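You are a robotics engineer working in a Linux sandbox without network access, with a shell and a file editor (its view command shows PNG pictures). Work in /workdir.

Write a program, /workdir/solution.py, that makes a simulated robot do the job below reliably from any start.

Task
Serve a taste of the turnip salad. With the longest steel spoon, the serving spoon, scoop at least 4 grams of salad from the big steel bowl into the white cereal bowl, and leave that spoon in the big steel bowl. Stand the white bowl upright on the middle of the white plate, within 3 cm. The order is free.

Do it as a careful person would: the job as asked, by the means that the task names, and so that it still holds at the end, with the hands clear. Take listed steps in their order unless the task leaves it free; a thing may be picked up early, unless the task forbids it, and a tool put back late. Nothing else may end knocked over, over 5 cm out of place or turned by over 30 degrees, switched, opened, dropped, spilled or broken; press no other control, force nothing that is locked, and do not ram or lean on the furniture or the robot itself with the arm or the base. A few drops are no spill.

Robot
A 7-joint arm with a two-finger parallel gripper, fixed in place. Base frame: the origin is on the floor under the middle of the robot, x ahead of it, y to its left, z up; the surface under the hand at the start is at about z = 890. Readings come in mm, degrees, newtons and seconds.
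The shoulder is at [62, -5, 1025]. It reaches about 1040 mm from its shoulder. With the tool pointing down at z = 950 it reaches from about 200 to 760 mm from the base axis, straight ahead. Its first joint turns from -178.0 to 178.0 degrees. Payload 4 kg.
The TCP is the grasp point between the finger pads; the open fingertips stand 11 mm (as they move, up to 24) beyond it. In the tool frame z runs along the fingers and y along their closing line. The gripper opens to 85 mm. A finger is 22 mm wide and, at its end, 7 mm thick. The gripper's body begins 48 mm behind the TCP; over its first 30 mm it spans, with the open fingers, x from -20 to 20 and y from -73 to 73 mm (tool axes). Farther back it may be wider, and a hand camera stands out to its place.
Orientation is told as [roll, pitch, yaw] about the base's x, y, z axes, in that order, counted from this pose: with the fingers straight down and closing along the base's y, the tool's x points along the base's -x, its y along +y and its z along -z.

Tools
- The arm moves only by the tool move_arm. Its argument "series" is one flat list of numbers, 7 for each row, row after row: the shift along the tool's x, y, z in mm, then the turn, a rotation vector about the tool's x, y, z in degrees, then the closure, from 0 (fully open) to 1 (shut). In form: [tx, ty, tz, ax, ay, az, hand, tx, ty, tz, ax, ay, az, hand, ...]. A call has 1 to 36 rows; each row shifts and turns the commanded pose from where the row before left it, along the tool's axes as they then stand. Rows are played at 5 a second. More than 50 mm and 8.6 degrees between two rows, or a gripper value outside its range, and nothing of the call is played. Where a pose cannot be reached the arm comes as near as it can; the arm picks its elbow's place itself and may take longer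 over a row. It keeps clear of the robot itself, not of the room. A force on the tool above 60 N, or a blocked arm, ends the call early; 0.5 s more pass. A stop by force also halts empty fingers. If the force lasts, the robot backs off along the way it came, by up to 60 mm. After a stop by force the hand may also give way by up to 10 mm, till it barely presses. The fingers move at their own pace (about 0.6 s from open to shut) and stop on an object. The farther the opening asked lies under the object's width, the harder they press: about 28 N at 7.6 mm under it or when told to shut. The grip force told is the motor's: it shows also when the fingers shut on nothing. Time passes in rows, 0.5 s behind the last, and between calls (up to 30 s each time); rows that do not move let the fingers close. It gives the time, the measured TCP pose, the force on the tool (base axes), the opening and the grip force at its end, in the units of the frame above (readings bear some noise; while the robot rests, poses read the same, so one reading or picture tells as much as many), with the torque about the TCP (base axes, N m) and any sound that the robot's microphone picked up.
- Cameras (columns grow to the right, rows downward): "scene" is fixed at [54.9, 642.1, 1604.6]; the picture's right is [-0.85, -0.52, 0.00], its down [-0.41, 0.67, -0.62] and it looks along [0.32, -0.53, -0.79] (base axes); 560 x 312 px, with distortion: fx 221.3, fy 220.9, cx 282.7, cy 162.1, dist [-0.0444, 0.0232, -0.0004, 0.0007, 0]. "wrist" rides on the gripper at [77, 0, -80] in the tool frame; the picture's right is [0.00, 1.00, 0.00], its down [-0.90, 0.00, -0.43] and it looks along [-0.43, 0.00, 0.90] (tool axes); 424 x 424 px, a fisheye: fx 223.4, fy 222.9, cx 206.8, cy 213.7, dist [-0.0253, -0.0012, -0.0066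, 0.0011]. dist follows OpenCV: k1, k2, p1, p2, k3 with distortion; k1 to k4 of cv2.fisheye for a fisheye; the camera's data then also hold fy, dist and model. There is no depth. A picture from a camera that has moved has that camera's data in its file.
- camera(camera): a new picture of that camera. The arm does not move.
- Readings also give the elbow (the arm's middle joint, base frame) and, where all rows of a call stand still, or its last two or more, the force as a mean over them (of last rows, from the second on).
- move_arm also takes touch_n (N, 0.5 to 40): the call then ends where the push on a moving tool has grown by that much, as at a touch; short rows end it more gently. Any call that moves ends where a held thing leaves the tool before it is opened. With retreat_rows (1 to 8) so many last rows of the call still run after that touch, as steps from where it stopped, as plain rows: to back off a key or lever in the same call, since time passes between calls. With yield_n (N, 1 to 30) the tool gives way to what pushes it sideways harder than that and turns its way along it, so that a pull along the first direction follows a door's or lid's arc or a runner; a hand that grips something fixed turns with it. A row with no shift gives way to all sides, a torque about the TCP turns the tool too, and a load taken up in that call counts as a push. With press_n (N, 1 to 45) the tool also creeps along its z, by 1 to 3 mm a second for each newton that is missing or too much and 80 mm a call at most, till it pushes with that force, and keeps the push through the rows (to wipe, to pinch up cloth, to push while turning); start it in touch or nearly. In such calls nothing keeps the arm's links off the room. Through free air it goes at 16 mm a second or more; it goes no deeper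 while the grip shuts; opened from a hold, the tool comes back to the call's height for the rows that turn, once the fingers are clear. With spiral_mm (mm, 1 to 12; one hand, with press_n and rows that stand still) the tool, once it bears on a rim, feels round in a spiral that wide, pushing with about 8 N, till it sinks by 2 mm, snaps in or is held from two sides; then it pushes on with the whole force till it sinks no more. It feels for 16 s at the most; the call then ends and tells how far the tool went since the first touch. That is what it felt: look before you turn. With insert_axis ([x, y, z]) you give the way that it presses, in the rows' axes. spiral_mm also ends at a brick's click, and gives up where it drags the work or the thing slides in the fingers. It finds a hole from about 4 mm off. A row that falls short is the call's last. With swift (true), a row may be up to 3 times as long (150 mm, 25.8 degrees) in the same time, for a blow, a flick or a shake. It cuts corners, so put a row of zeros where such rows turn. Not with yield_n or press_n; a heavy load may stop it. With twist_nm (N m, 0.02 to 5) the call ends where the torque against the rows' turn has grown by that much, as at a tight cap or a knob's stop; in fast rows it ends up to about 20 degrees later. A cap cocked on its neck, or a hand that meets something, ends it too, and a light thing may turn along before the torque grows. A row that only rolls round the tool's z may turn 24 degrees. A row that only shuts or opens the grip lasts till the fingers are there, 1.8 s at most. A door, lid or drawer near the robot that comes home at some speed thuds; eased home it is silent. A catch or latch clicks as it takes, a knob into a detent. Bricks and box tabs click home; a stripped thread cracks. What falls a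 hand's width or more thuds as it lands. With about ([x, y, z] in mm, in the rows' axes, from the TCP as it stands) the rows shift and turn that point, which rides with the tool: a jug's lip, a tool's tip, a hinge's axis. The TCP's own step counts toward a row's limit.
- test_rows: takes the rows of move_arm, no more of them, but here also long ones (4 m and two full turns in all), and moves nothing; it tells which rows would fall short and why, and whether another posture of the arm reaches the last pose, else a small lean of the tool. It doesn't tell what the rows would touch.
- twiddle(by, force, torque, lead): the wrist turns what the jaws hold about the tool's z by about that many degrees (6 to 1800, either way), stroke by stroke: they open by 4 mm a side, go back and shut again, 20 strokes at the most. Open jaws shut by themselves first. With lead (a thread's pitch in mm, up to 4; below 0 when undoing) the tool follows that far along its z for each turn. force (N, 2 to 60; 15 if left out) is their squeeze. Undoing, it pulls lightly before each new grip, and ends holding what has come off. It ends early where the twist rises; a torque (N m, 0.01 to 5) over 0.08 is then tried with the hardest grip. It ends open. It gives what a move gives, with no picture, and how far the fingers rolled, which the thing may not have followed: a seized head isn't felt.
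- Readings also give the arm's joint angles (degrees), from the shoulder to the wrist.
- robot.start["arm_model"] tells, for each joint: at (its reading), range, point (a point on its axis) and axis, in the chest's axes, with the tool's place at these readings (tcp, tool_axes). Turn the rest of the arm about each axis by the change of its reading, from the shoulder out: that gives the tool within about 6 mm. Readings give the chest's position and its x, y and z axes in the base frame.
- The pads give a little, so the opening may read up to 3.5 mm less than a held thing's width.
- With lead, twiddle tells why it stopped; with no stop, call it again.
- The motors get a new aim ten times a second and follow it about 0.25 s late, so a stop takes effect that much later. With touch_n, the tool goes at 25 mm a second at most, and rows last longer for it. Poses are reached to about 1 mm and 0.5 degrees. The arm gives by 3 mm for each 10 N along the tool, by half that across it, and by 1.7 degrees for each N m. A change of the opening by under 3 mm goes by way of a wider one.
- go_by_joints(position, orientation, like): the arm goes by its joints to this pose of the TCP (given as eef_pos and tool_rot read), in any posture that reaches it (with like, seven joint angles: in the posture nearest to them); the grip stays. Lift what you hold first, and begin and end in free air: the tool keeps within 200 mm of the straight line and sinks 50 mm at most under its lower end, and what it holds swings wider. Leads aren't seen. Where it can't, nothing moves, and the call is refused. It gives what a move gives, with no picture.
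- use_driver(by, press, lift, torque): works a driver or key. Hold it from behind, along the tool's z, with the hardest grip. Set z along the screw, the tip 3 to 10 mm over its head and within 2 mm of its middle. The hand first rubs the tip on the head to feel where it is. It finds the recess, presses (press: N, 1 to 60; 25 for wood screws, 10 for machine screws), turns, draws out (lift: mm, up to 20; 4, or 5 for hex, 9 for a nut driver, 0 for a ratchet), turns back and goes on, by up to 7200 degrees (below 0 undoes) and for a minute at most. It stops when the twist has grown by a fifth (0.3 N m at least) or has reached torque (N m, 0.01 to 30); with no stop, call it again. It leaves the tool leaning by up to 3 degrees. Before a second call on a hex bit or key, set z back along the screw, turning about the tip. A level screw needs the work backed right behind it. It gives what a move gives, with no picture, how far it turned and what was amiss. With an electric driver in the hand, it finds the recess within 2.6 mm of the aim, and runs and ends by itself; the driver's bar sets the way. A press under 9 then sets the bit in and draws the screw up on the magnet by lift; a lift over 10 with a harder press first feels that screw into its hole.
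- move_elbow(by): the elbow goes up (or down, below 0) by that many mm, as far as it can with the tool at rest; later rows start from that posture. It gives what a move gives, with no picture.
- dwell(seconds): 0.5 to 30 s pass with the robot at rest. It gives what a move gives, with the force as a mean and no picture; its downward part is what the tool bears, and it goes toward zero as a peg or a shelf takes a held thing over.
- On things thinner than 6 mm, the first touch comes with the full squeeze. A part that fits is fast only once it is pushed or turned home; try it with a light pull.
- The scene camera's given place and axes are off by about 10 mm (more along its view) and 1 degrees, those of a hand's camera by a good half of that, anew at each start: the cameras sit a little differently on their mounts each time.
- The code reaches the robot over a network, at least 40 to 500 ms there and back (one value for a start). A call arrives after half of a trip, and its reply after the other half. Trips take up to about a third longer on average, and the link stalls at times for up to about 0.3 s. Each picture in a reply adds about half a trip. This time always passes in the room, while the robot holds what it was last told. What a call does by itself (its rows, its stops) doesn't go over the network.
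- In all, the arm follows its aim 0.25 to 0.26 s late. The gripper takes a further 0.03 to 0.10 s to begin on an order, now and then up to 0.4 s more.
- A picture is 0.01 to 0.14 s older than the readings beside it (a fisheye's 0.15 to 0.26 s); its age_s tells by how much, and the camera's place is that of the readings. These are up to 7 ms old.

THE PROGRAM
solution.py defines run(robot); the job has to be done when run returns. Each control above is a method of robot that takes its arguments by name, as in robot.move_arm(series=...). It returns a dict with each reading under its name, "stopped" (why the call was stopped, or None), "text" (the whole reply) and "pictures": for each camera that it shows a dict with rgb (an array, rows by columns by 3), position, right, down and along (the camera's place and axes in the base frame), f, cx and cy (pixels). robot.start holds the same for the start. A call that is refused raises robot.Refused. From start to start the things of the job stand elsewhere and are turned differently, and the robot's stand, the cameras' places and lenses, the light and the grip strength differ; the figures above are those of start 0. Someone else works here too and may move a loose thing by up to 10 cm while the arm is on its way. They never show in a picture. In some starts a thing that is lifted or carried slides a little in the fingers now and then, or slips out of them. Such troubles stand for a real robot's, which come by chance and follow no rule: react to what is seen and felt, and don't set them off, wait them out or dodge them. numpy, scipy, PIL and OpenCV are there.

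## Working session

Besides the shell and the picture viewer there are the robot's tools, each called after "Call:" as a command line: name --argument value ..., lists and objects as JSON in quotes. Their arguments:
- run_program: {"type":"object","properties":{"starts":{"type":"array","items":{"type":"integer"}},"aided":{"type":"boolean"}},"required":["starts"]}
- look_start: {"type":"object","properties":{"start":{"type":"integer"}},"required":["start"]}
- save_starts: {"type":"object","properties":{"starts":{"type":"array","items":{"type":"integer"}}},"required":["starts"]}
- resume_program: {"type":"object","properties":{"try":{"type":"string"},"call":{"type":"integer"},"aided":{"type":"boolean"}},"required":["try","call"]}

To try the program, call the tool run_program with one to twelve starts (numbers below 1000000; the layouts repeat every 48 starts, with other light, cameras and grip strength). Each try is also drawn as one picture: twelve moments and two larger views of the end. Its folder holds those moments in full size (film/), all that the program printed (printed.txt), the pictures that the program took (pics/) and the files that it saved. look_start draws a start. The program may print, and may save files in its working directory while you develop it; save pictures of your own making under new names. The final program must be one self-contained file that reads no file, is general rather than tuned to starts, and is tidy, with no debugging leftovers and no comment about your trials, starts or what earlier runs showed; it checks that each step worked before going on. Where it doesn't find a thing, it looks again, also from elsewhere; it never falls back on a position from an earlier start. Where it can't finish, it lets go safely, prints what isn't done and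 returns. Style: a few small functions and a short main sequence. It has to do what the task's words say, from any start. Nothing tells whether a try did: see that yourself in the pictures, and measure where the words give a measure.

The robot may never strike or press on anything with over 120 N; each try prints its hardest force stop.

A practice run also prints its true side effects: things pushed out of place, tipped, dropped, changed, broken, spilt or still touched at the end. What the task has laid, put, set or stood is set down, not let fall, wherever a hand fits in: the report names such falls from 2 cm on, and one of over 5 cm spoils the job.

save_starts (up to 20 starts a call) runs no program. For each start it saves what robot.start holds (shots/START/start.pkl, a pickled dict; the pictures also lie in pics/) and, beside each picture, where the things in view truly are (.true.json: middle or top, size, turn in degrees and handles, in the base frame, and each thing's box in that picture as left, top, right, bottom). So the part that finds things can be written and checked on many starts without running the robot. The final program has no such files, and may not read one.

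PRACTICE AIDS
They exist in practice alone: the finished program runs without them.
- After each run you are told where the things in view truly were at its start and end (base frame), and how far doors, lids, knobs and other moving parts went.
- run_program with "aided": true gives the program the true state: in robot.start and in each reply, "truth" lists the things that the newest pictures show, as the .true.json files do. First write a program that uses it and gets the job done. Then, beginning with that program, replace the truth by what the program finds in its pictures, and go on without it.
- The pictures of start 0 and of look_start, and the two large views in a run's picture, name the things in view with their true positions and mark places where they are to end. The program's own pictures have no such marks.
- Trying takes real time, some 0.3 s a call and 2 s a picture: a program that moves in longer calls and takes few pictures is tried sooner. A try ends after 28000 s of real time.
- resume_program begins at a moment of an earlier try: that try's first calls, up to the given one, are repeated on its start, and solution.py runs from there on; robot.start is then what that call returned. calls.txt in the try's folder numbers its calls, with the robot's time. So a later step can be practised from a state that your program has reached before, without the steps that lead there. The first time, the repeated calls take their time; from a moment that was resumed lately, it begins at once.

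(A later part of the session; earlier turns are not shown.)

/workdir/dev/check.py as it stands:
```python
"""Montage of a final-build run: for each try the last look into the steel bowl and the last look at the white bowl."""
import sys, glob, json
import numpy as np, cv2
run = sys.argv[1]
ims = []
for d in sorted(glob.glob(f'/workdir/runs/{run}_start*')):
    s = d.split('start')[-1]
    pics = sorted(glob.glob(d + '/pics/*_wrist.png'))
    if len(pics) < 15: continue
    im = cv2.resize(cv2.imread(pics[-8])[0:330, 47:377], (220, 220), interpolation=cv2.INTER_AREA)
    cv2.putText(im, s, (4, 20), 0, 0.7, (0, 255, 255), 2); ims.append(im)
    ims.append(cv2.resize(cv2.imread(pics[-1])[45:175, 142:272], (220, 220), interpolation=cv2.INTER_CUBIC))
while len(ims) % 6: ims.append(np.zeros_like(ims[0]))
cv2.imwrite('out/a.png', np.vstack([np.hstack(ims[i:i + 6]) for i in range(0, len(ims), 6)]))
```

View /workdir/dev/out/a.png

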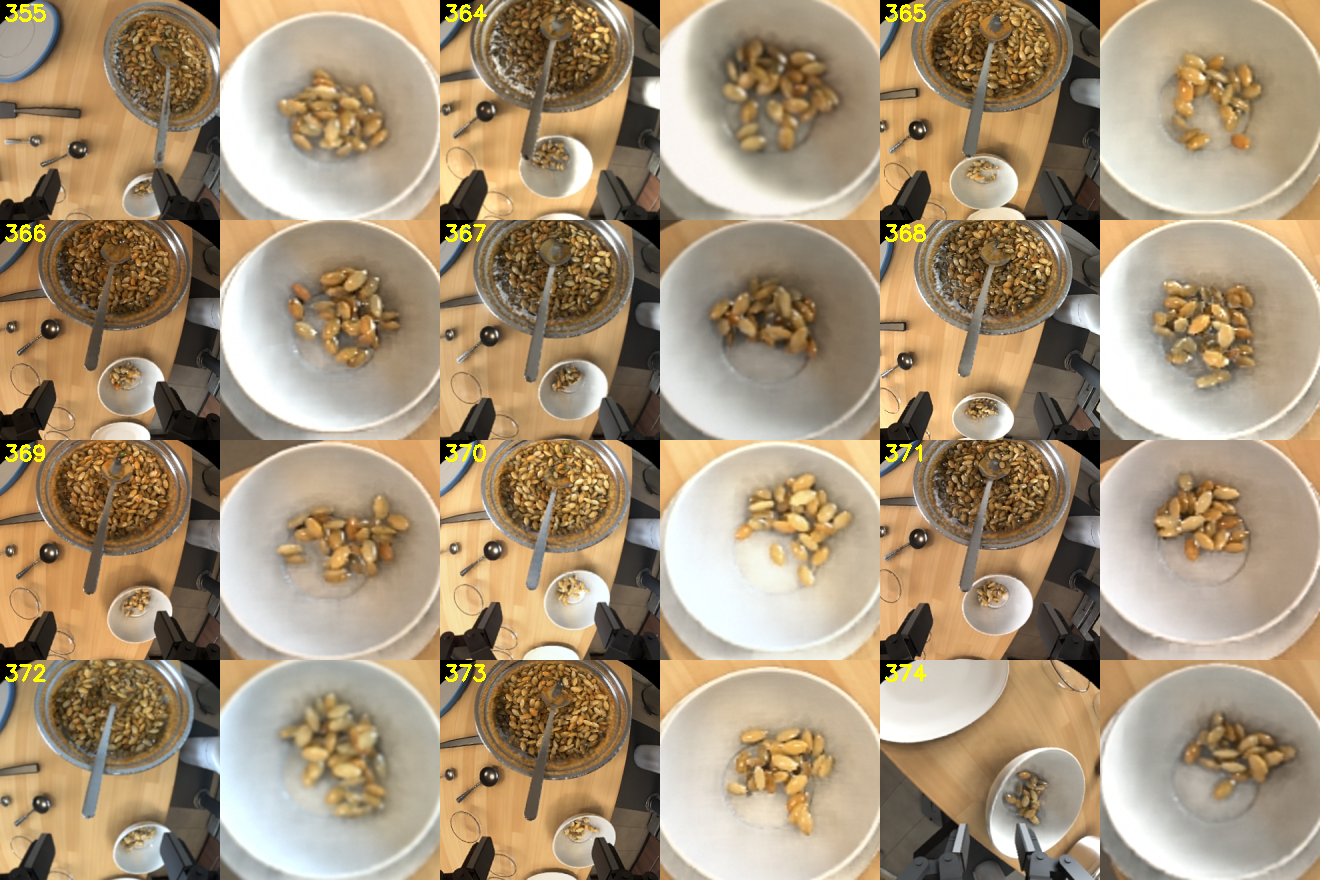

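View /workdir/dev/out/b.png

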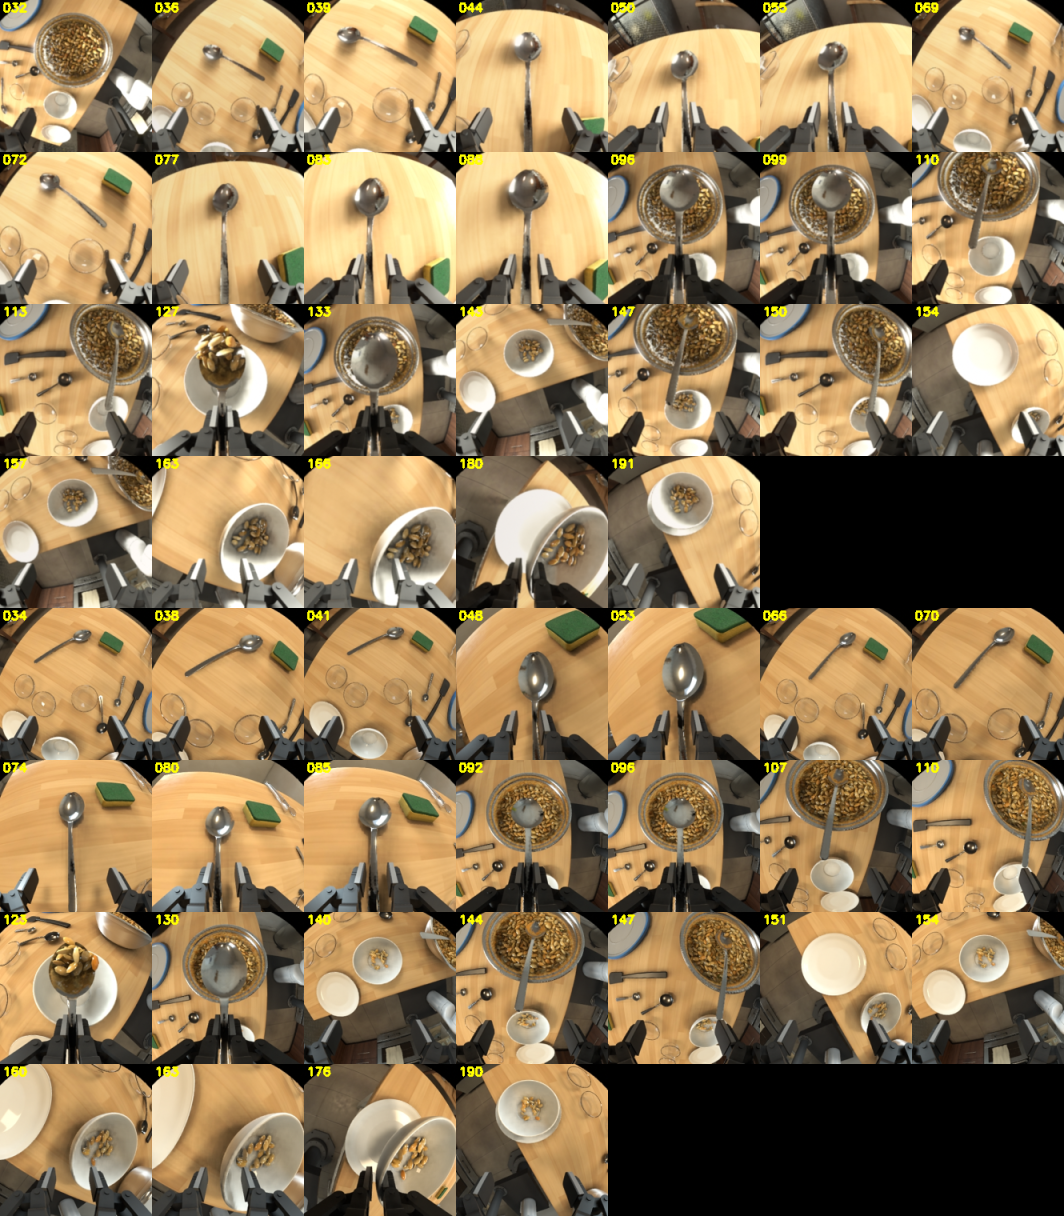

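View /workdir/dev/out/c.png

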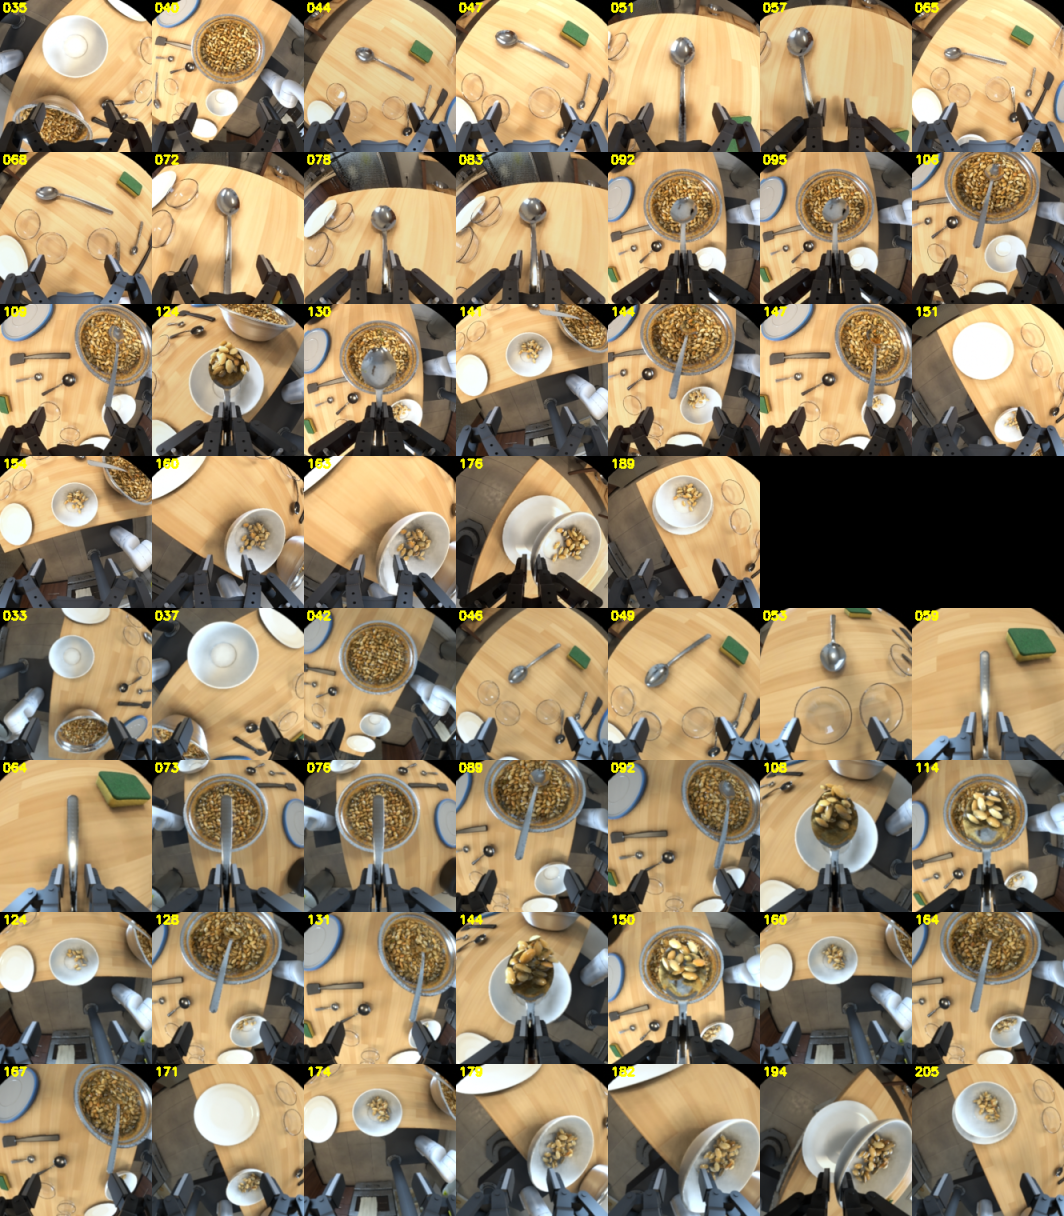

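View /workdir/dev/out/d.png

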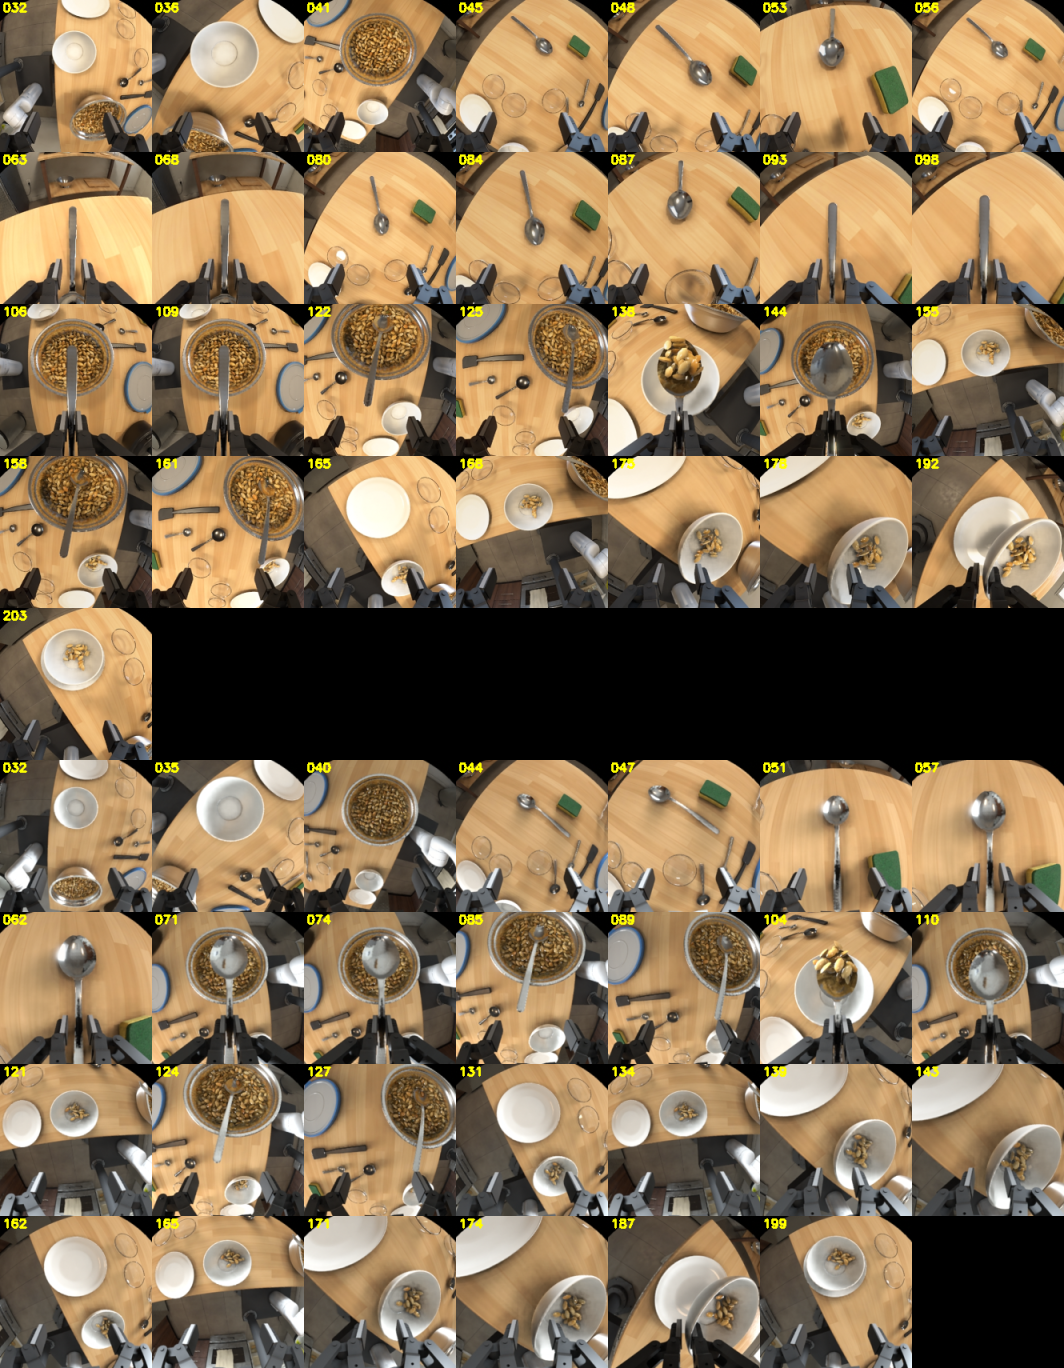

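View /workdir/dev/out/all_355.png

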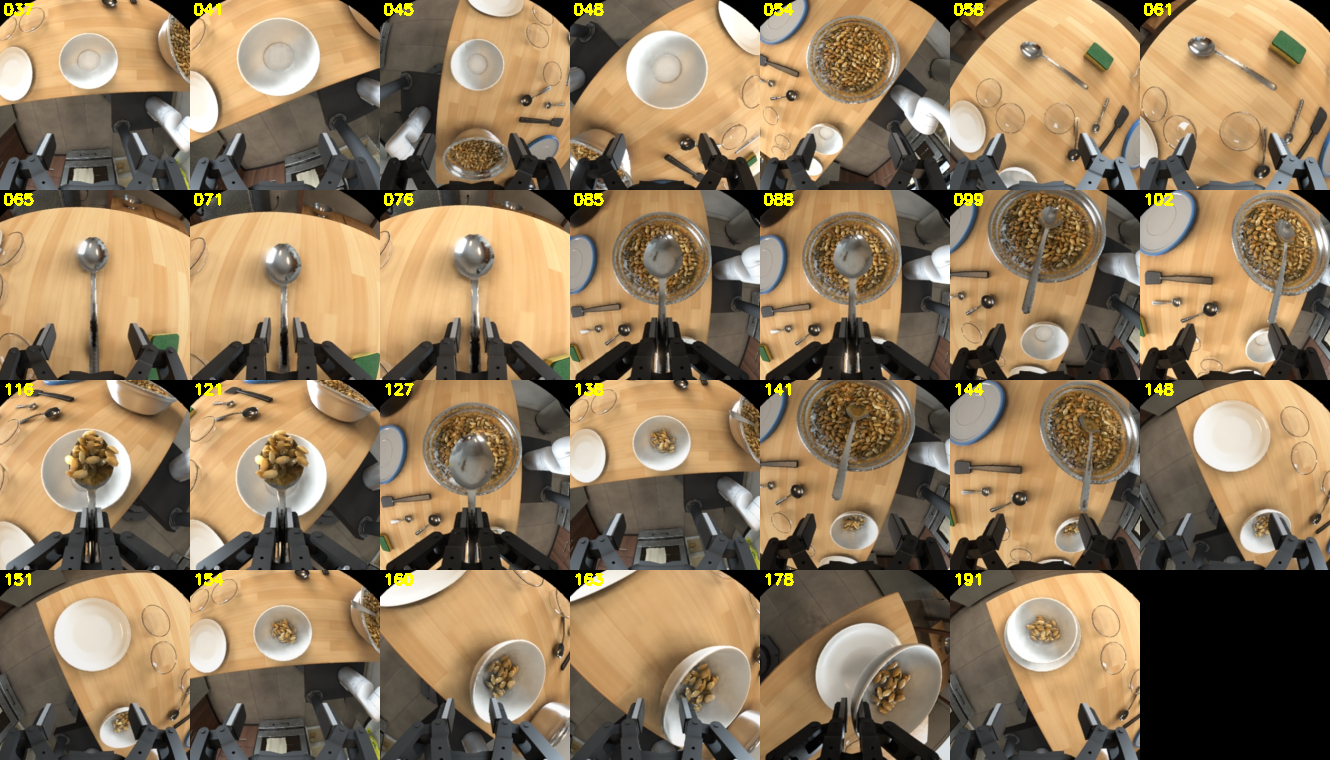

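Call:
run_program --starts '[375,376,377,378,379,380,381,382,383,384,385,386]' --aided false

```text
start 375: the program ran to its end; ended at 269 s after 140 calls; force stops 0; side effects: none; picture: runs/034_start375/film.png
truly, at the start (base frame, mm): serving spoon middle [702.0, 394.0, 901.0], turned 96.0 degrees; steel salad bowl middle [346.0, -110.0, 953.0], turned -92.0 degrees; cereal bowl middle [265.0, 246.0, 924.0], turned -117.0 degrees; side plate middle [281.0, 546.0, 900.0], turned -90.0 degrees; measuring tablespoon middle [532.0, 163.0, 900.0], turned 38.0 degrees; black spatula middle [628.0, 58.0, 896.0], turned 6.0 degrees
truly, at the end (base frame, mm): serving spoon middle [364.0, -62.0, 985.0], turned -110.0 degrees; steel salad bowl middle [346.0, -110.0, 953.0], turned -92.0 degrees; cereal bowl middle [283.0, 547.0, 930.0], turned -21.0 degrees; side plate middle [281.0, 546.0, 900.0], turned -90.0 degrees; small glass prep bowl middle [464.0, 473.0, 913.0], turned 130.0 degrees; small glass prep bowl middle [453.0, 370.0, 913.0], turned 90.0 degrees; small glass prep bowl middle [549.0, 261.0, 913.0], turned 170.0 degrees

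start 376: the program ran to its end; ended at 296 s after 161 calls; force stops 0; side effects: none; picture: runs/034_start376/film.png
truly, at the start (base frame, mm): serving spoon middle [554.0, -761.0, 901.0], turned -177.0 degrees; steel salad bowl middle [28.0, -368.0, 953.0], turned 0.0 degrees; cereal bowl middle [270.0, -320.0, 924.0], turned 0.0 degrees; side plate middle [595.0, -272.0, 900.0], turned -89.0 degrees; small glass prep bowl middle [420.0, -453.0, 913.0], turned 0.0 degrees; measuring tablespoon middle [213.0, -532.0, 900.0], turned -52.0 degrees; small glass prep bowl middle [311.0, -549.0, 913.0], turned 80.0 degrees
truly, at the end (base frame, mm): serving spoon middle [85.0, -373.0, 992.0], turned 176.0 degrees; steel salad bowl middle [28.0, -368.0, 953.0], turned 0.0 degrees; cereal bowl middle [598.0, -275.0, 930.0], turned 109.0 degrees; side plate middle [595.0, -272.0, 900.0], turned -89.0 degrees; small glass prep bowl middle [523.0, -464.0, 913.0], turned 40.0 degrees; small glass prep bowl middle [420.0, -453.0, 913.0], turned 0.0 degrees; small glass prep bowl middle [311.0, -549.0, 913.0], turned 80.0 degrees

start 377: the program ran to its end; ended at 278 s after 141 calls; force stops 0; side effects: none; picture: runs/034_start377/film.png
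truly, at the start (base frame, mm): serving spoon middle [644.0, 574.0, 901.0], turned -91.0 degrees; steel salad bowl middle [310.0, 9.0, 953.0], turned -7.0 degrees; cereal bowl middle [247.0, 326.0, 924.0], turned -142.0 degrees; side plate middle [258.0, 559.0, 900.0], turned -82.0 degrees; measuring tablespoon middle [532.0, 263.0, 900.0], turned 38.0 degrees; small glass prep bowl middle [549.0, 361.0, 913.0], turned 170.0 degrees; small glass prep bowl middle [453.0, 470.0, 913.0], turned 90.0 degrees; black spatula middle [628.0, 158.0, 896.0], turned 6.0 degrees; measuring teaspoon middle [659.0, 248.0, 897.0], turned 15.0 degrees
truly, at the end (base frame, mm): serving spoon middle [309.0, 69.0, 989.0], turned -87.0 degrees; steel salad bowl middle [310.0, 9.0, 953.0], turned -7.0 degrees; cereal bowl middle [258.0, 563.0, 930.0], turned -51.0 degrees; side plate middle [258.0, 559.0, 900.0], turned -82.0 degrees; small glass prep bowl middle [453.0, 470.0, 913.0], turned 90.0 degrees; small glass prep bowl middle [464.0, 573.0, 913.0], turned 130.0 degrees; small glass prep bowl middle [549.0, 361.0, 913.0], turned 170.0 degrees; measuring tablespoon middle [532.0, 263.0, 900.0], turned 38.0 degrees

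start 378: the program ran to its end; ended at 321 s after 158 calls; force stops 0; side effects: none; picture: runs/034_start378/film.png
truly, at the start (base frame, mm): serving spoon middle [485.0, 668.0, 901.0], turned -85.0 degrees; steel salad bowl middle [523.0, -3.0, 953.0], turned 135.0 degrees; cereal bowl middle [330.0, 127.0, 924.0], turned -29.0 degrees; side plate middle [100.0, 252.0, 900.0], turned -48.0 degrees
truly, at the end (base frame, mm): serving spoon middle [522.0, 53.0, 986.0], turned -90.0 degrees; steel salad bowl middle [523.0, -3.0, 953.0], turned 135.0 degrees; cereal bowl middle [102.0, 252.0, 930.0], turned 23.0 degrees; side plate middle [100.0, 252.0, 900.0], turned -48.0 degrees; small glass prep bowl middle [241.0, 415.0, 913.0], turned 175.0 degrees; small glass prep bowl middle [306.0, 334.0, 913.0], turned 135.0 degrees

start 379: the program ran to its end; ended at 277 s after 139 calls; force stops 0; side effects: none; picture: runs/034_start379/film.png
truly, at the start (base frame, mm): serving spoon middle [824.0, -122.0, 901.0], turned 35.0 degrees; steel salad bowl middle [315.0, -205.0, 953.0], turned 45.0 degrees; cereal bowl middle [435.0, 15.0, 924.0], turned -49.0 degrees; side plate middle [619.0, 250.0, 900.0], turned 151.0 degrees; measuring tablespoon middle [562.0, -190.0, 900.0], turned -7.0 degrees; black spatula middle [555.0, -333.0, 896.0], turned -39.0 degrees
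truly, at the end (base frame, mm): serving spoon middle [349.0, -163.0, 989.0], turned -128.0 degrees; steel salad bowl middle [315.0, -205.0, 953.0], turned 45.0 degrees; cereal bowl middle [623.0, 253.0, 930.0], turned 51.0 degrees; side plate middle [619.0, 250.0, 900.0], turned 151.0 degrees; small glass prep bowl middle [653.0, 12.0, 913.0], turned 45.0 degrees; small glass prep bowl middle [733.0, 77.0, 913.0], turned 85.0 degrees; small glass prep bowl middle [643.0, -133.0, 913.0], turned 125.0 degrees; measuring tablespoon middle [562.0, -190.0, 900.0], turned -7.0 degrees
truly, parts that move: processor spindle turns from 0 (shut) to 360 (open) degrees: 0 at the start, 0 to 0 on the way, 0 at the end

start 380: the program ran to its end; ended at 260 s after 136 calls; force stops 0; side effects: none; picture: runs/034_start380/film.png
truly, at the start (base frame, mm): serving spoon middle [725.0, 482.0, 901.0], turned -160.0 degrees; steel salad bowl middle [368.0, 28.0, 953.0], turned 90.0 degrees; cereal bowl middle [248.0, 275.0, 924.0], turned -138.0 degrees; side plate middle [268.0, 542.0, 900.0], turned -85.0 degrees; measuring tablespoon middle [532.0, 213.0, 900.0], turned 38.0 degrees; small glass prep bowl middle [549.0, 311.0, 913.0], turned 170.0 degrees; black spatula middle [628.0, 107.0, 896.0], turned 6.0 degrees; measuring teaspoon middle [659.0, 198.0, 897.0], turned 15.0 degrees; small glass prep bowl middle [453.0, 420.0, 913.0], turned 90.0 degrees
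truly, at the end (base frame, mm): serving spoon middle [364.0, 82.0, 987.0], turned -84.0 degrees; steel salad bowl middle [368.0, 28.0, 953.0], turned 90.0 degrees; cereal bowl middle [270.0, 543.0, 930.0], turned -51.0 degrees; side plate middle [268.0, 542.0, 900.0], turned -85.0 degrees; small glass prep bowl middle [453.0, 420.0, 913.0], turned 90.0 degrees; small glass prep bowl middle [464.0, 523.0, 913.0], turned 130.0 degrees; small glass prep bowl middle [549.0, 311.0, 913.0], turned 170.0 degrees; measuring tablespoon middle [532.0, 213.0, 900.0], turned 38.0 degrees
truly, parts that move: processor spindle turns from 0 (shut) to 360 (open) degrees: 0 at the start, 0 to 0 on the way, 0 at the end

start 381: the program ran to its end; ended at 371 s after 193 calls; force stops 0; side effects: none; picture: runs/034_start381/film.png
truly, at the start (base frame, mm): serving spoon middle [763.0, 493.0, 901.0], turned 171.0 degrees; steel salad bowl middle [368.0, 28.0, 953.0], turned 90.0 degrees; cereal bowl middle [292.0, 268.0, 924.0], turned 159.0 degrees; side plate middle [290.0, 540.0, 900.0], turned 90.0 degrees; measuring tablespoon middle [532.0, 213.0, 900.0], turned 38.0 degrees; small glass prep bowl middle [549.0, 311.0, 913.0], turned 170.0 degrees; small glass prep bowl middle [453.0, 420.0, 913.0], turned 90.0 degrees; measuring teaspoon middle [659.0, 198.0, 897.0], turned 15.0 degrees; small glass prep bowl middle [464.0, 523.0, 913.0], turned 130.0 degrees; black spatula middle [628.0, 108.0, 896.0], turned 6.0 degrees
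truly, at the end (base frame, mm): serving spoon middle [363.0, 81.0, 987.0], turned -85.0 degrees; steel salad bowl middle [368.0, 28.0, 953.0], turned 90.0 degrees; cereal bowl middle [292.0, 541.0, 930.0], turned -108.0 degrees; side plate middle [290.0, 540.0, 900.0], turned 90.0 degrees; small glass prep bowl middle [453.0, 420.0, 913.0], turned 90.0 degrees; small glass prep bowl middle [464.0, 523.0, 913.0], turned 130.0 degrees; small glass prep bowl middle [549.0, 311.0, 913.0], turned 170.0 degrees; measuring tablespoon middle [532.0, 213.0, 900.0], turned 38.0 degrees
truly, parts that move: processor spindle turns from 0 (shut) to 360 (open) degrees: 0 at the start, 0 to 0 on the way, 0 at the end

start 382: the program ran to its end; ended at 350 s after 166 calls; force stops 0; side effects: none; picture: runs/034_start382/film.png
truly, at the start (base frame, mm): serving spoon middle [710.0, 525.0, 901.0], turned -94.0 degrees; steel salad bowl middle [368.0, 28.0, 953.0], turned 90.0 degrees; cereal bowl middle [258.0, 249.0, 924.0], turned -176.0 degrees; side plate middle [260.0, 483.0, 900.0], turned -82.0 degrees; small glass prep bowl middle [453.0, 420.0, 913.0], turned 90.0 degrees; measuring tablespoon middle [532.0, 213.0, 900.0], turned 38.0 degrees; small glass prep bowl middle [549.0, 311.0, 913.0], turned 170.0 degrees; small glass prep bowl middle [464.0, 523.0, 913.0], turned 130.0 degrees
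truly, at the end (base frame, mm): serving spoon middle [363.0, 80.0, 980.0], turned -84.0 degrees; steel salad bowl middle [368.0, 28.0, 953.0], turned 90.0 degrees; cereal bowl middle [261.0, 485.0, 930.0], turned -109.0 degrees; side plate middle [260.0, 483.0, 900.0], turned -82.0 degrees; small glass prep bowl middle [453.0, 420.0, 913.0], turned 90.0 degrees; small glass prep bowl middle [464.0, 523.0, 913.0], turned 130.0 degrees; small glass prep bowl middle [549.0, 311.0, 913.0], turned 170.0 degrees; measuring tablespoon middle [532.0, 213.0, 900.0], turned 38.0 degrees
truly, parts that move: processor spindle turns from 0 (shut) to 360 (open) degrees: 0 at the start, 0 to 0 on the way, 0 at the end

start 383: the program ran to its end; ended at 346 s after 180 calls; force stops 0; side effects: none; picture: runs/034_start383/film.png
truly, at the start (base frame, mm): serving spoon middle [670.0, 507.0, 901.0], turned -78.0 degrees; steel salad bowl middle [344.0, -83.0, 953.0], turned 5.0 degrees; cereal bowl middle [276.0, 167.0, 924.0], turned 24.0 degrees; side plate middle [280.0, 624.0, 900.0], turned -84.0 degrees; measuring tablespoon middle [532.0, 213.0, 900.0], turned 38.0 degrees
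truly, at the end (base frame, mm): serving spoon middle [360.0, -31.0, 987.0], turned -106.0 degrees; steel salad bowl middle [344.0, -83.0, 953.0], turned 5.0 degrees; cereal bowl middle [281.0, 625.0, 930.0], turned 136.0 degrees; side plate middle [280.0, 624.0, 900.0], turned -84.0 degrees; small glass prep bowl middle [464.0, 523.0, 913.0], turned 130.0 degrees; small glass prep bowl middle [453.0, 420.0, 913.0], turned 90.0 degrees; small glass prep bowl middle [549.0, 311.0, 913.0], turned 170.0 degrees
truly, parts that move: processor spindle turns from 0 (shut) to 360 (open) degrees: 0 at the start, 0 to 0 on the way, 0 at the end

start 384: the program ran to its end; ended at 297 s after 167 calls; force stops 0; side effects: none; picture: runs/034_start384/film.png
truly, at the start (base frame, mm): serving spoon middle [720.0, 430.0, 901.0], turned 98.0 degrees; steel salad bowl middle [403.0, -6.0, 953.0], turned 177.0 degrees; cereal bowl middle [358.0, 236.0, 924.0], turned 58.0 degrees; side plate middle [315.0, 513.0, 900.0], turned 105.0 degrees
truly, at the end (base frame, mm): serving spoon middle [405.0, 48.0, 986.0], turned -90.0 degrees; steel salad bowl middle [403.0, -6.0, 953.0], turned 177.0 degrees; cereal bowl middle [317.0, 516.0, 930.0], turned 155.0 degrees; side plate middle [315.0, 513.0, 900.0], turned 105.0 degrees; small glass prep bowl middle [503.0, 420.0, 913.0], turned 90.0 degrees; small glass prep bowl middle [514.0, 523.0, 913.0], turned 130.0 degrees; small glass prep bowl middle [599.0, 311.0, 913.0], turned 170.0 degrees; measuring tablespoon middle [582.0, 213.0, 900.0], turned 38.0 degrees

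start 385: the program ran to its end; ended at 278 s after 140 calls; force stops 0; side effects: none; picture: runs/034_start385/film.png
truly, at the start (base frame, mm): serving spoon middle [653.0, 568.0, 901.0], turned -102.0 degrees; steel salad bowl middle [318.0, 10.0, 953.0], turned -154.0 degrees; cereal bowl middle [272.0, 330.0, 924.0], turned -161.0 degrees; side plate middle [263.0, 618.0, 900.0], turned 18.0 degrees
truly, at the end (base frame, mm): serving spoon middle [314.0, 62.0, 984.0], turned -87.0 degrees; steel salad bowl middle [318.0, 10.0, 953.0], turned -154.0 degrees; cereal bowl middle [264.0, 620.0, 930.0], turned -67.0 degrees; side plate middle [263.0, 618.0, 900.0], turned 18.0 degrees; small glass prep bowl middle [453.0, 470.0, 913.0], turned 90.0 degrees; small glass prep bowl middle [464.0, 573.0, 913.0], turned 130.0 degrees; small glass prep bowl middle [549.0, 361.0, 913.0], turned 170.0 degrees; measuring tablespoon middle [532.0, 263.0, 900.0], turned 38.0 degrees

start 386: the program ran to its end; ended at 343 s after 143 calls; force stops 0; side effects: none; picture: runs/034_start386/film.png
truly, at the start (base frame, mm): serving spoon middle [700.0, 486.0, 901.0], turned 167.0 degrees; steel salad bowl middle [368.0, 28.0, 953.0], turned 90.0 degrees; cereal bowl middle [243.0, 269.0, 924.0], turned 28.0 degrees; side plate middle [257.0, 559.0, 900.0], turned -168.0 degrees; measuring tablespoon middle [532.0, 213.0, 900.0], turned 38.0 degrees; small glass prep bowl middle [549.0, 311.0, 913.0], turned 170.0 degrees; small glass prep bowl middle [453.0, 420.0, 913.0], turned 90.0 degrees; measuring teaspoon middle [659.0, 198.0, 897.0], turned 15.0 degrees; small glass prep bowl middle [464.0, 523.0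, 913.0], turned 130.0 degrees; black spatula middle [628.0, 108.0, 896.0], turned 6.0 degrees
truly, at the end (base frame, mm): serving spoon middle [364.0, 82.0, 992.0], turned -85.0 degrees; steel salad bowl middle [368.0, 28.0, 953.0], turned 90.0 degrees; cereal bowl middle [260.0, 560.0, 930.0], turned 121.0 degrees; side plate middle [257.0, 559.0, 900.0], turned -168.0 degrees; small glass prep bowl middle [453.0, 420.0, 913.0], turned 90.0 degrees; small glass prep bowl middle [464.0, 523.0, 913.0], turned 130.0 degrees; small glass prep bowl middle [549.0, 311.0, 913.0], turned 170.0 degrees; measuring tablespoon middle [532.0, 213.0, 900.0], turned 38.0 degrees
truly, parts that move: processor spindle turns from 0 (shut) to 360 (open) degrees: 0 at the start, 0 to 0 on the way, 0 at the end
```

```bash
cd /workdir/dev; cmp ../solution.py ../runs/034_start386/solution.py && echo "solution.py is the file that ran"; cat ../runs/034_start*/printed.txt | wc -c; python check.py 034; python - <<'EOF'
import cv2, numpy as np, glob
rows = []
for s in (376, 378, 381, 382, 383, 384):
    pics = sorted(glob.glob(f'/workdir/runs/034_start{s}/pics/*_wrist.png'))[9:]
    ims = []
    for p in pics:
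        im = cv2.resize(cv2.imread(p)[0:360, 32:392], (110, 110), interpolation=cv2.INTER_AREA)
        cv2.putText(im, f'{s}' if not ims else p.split('/')[-1][:3], (2, 11), 0, 0.4, (0, 0, 255) if not ims else (0, 255, 255), 1); ims.append(im)
    while len(ims) % 12: ims.append(np.zeros_like(ims[0]))
    rows.append(np.vstack([np.hstack(ims[i:i + 12]) for i in range(0, len(ims), 12)]))
cv2.imwrite('out/b.png', np.vstack(rows[:3])); cv2.imwrite('out/c.png', np.vstack(rows[3:]))
EOF
grep -n -i -E 'truth|open\(|pickle|note\(|start [0-9]|trial' ../solution.py; awk 'length > 120' ../solution.py | wc -l
```

```text
solution.py is the file that ran
0
0
```

View /workdir/dev/out/a.png

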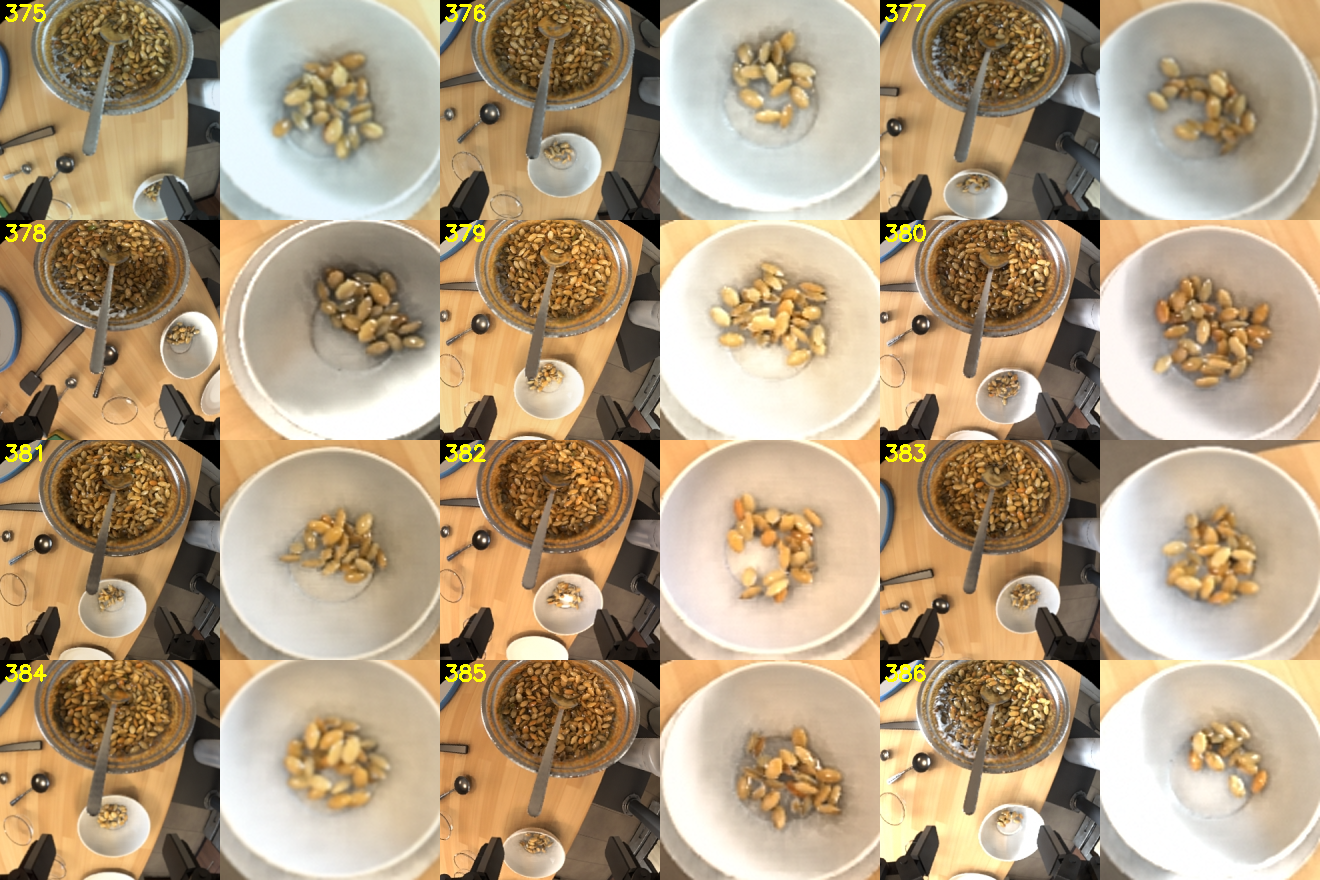

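View /workdir/dev/out/b.png

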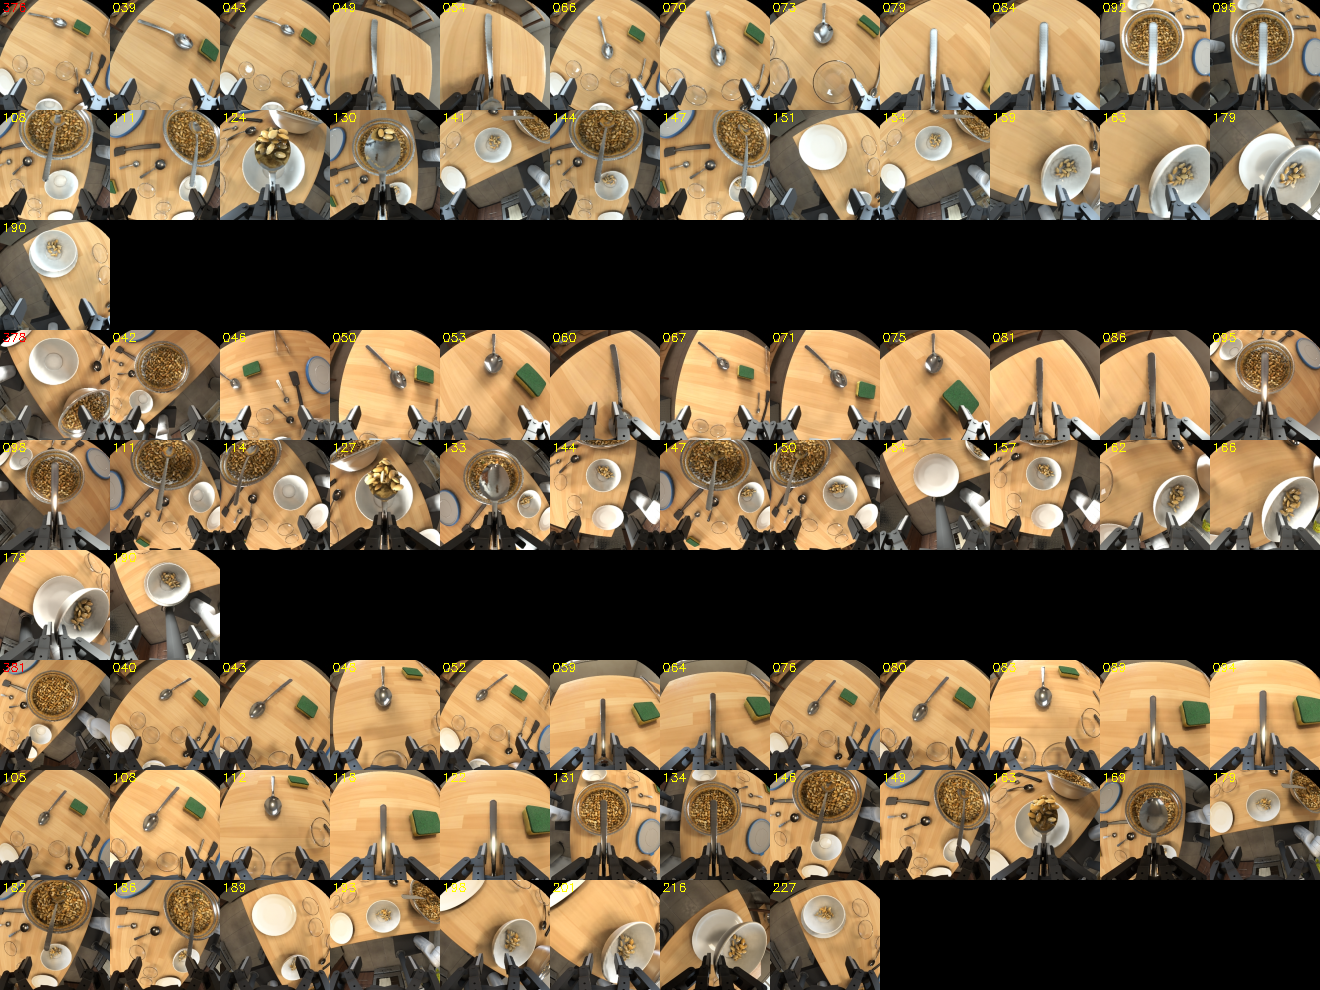

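View /workdir/dev/out/c.png

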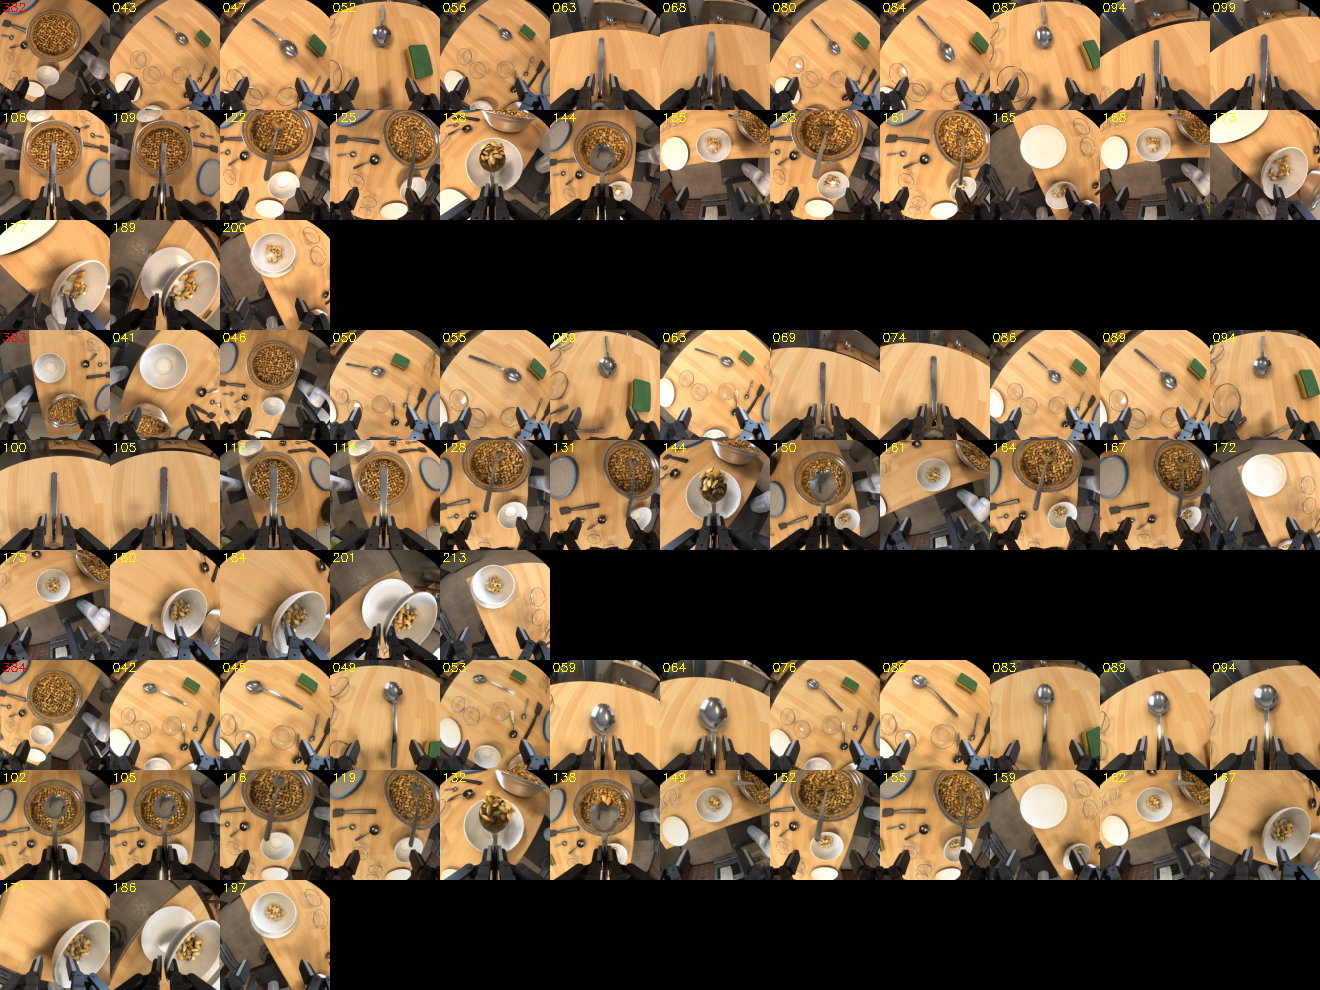

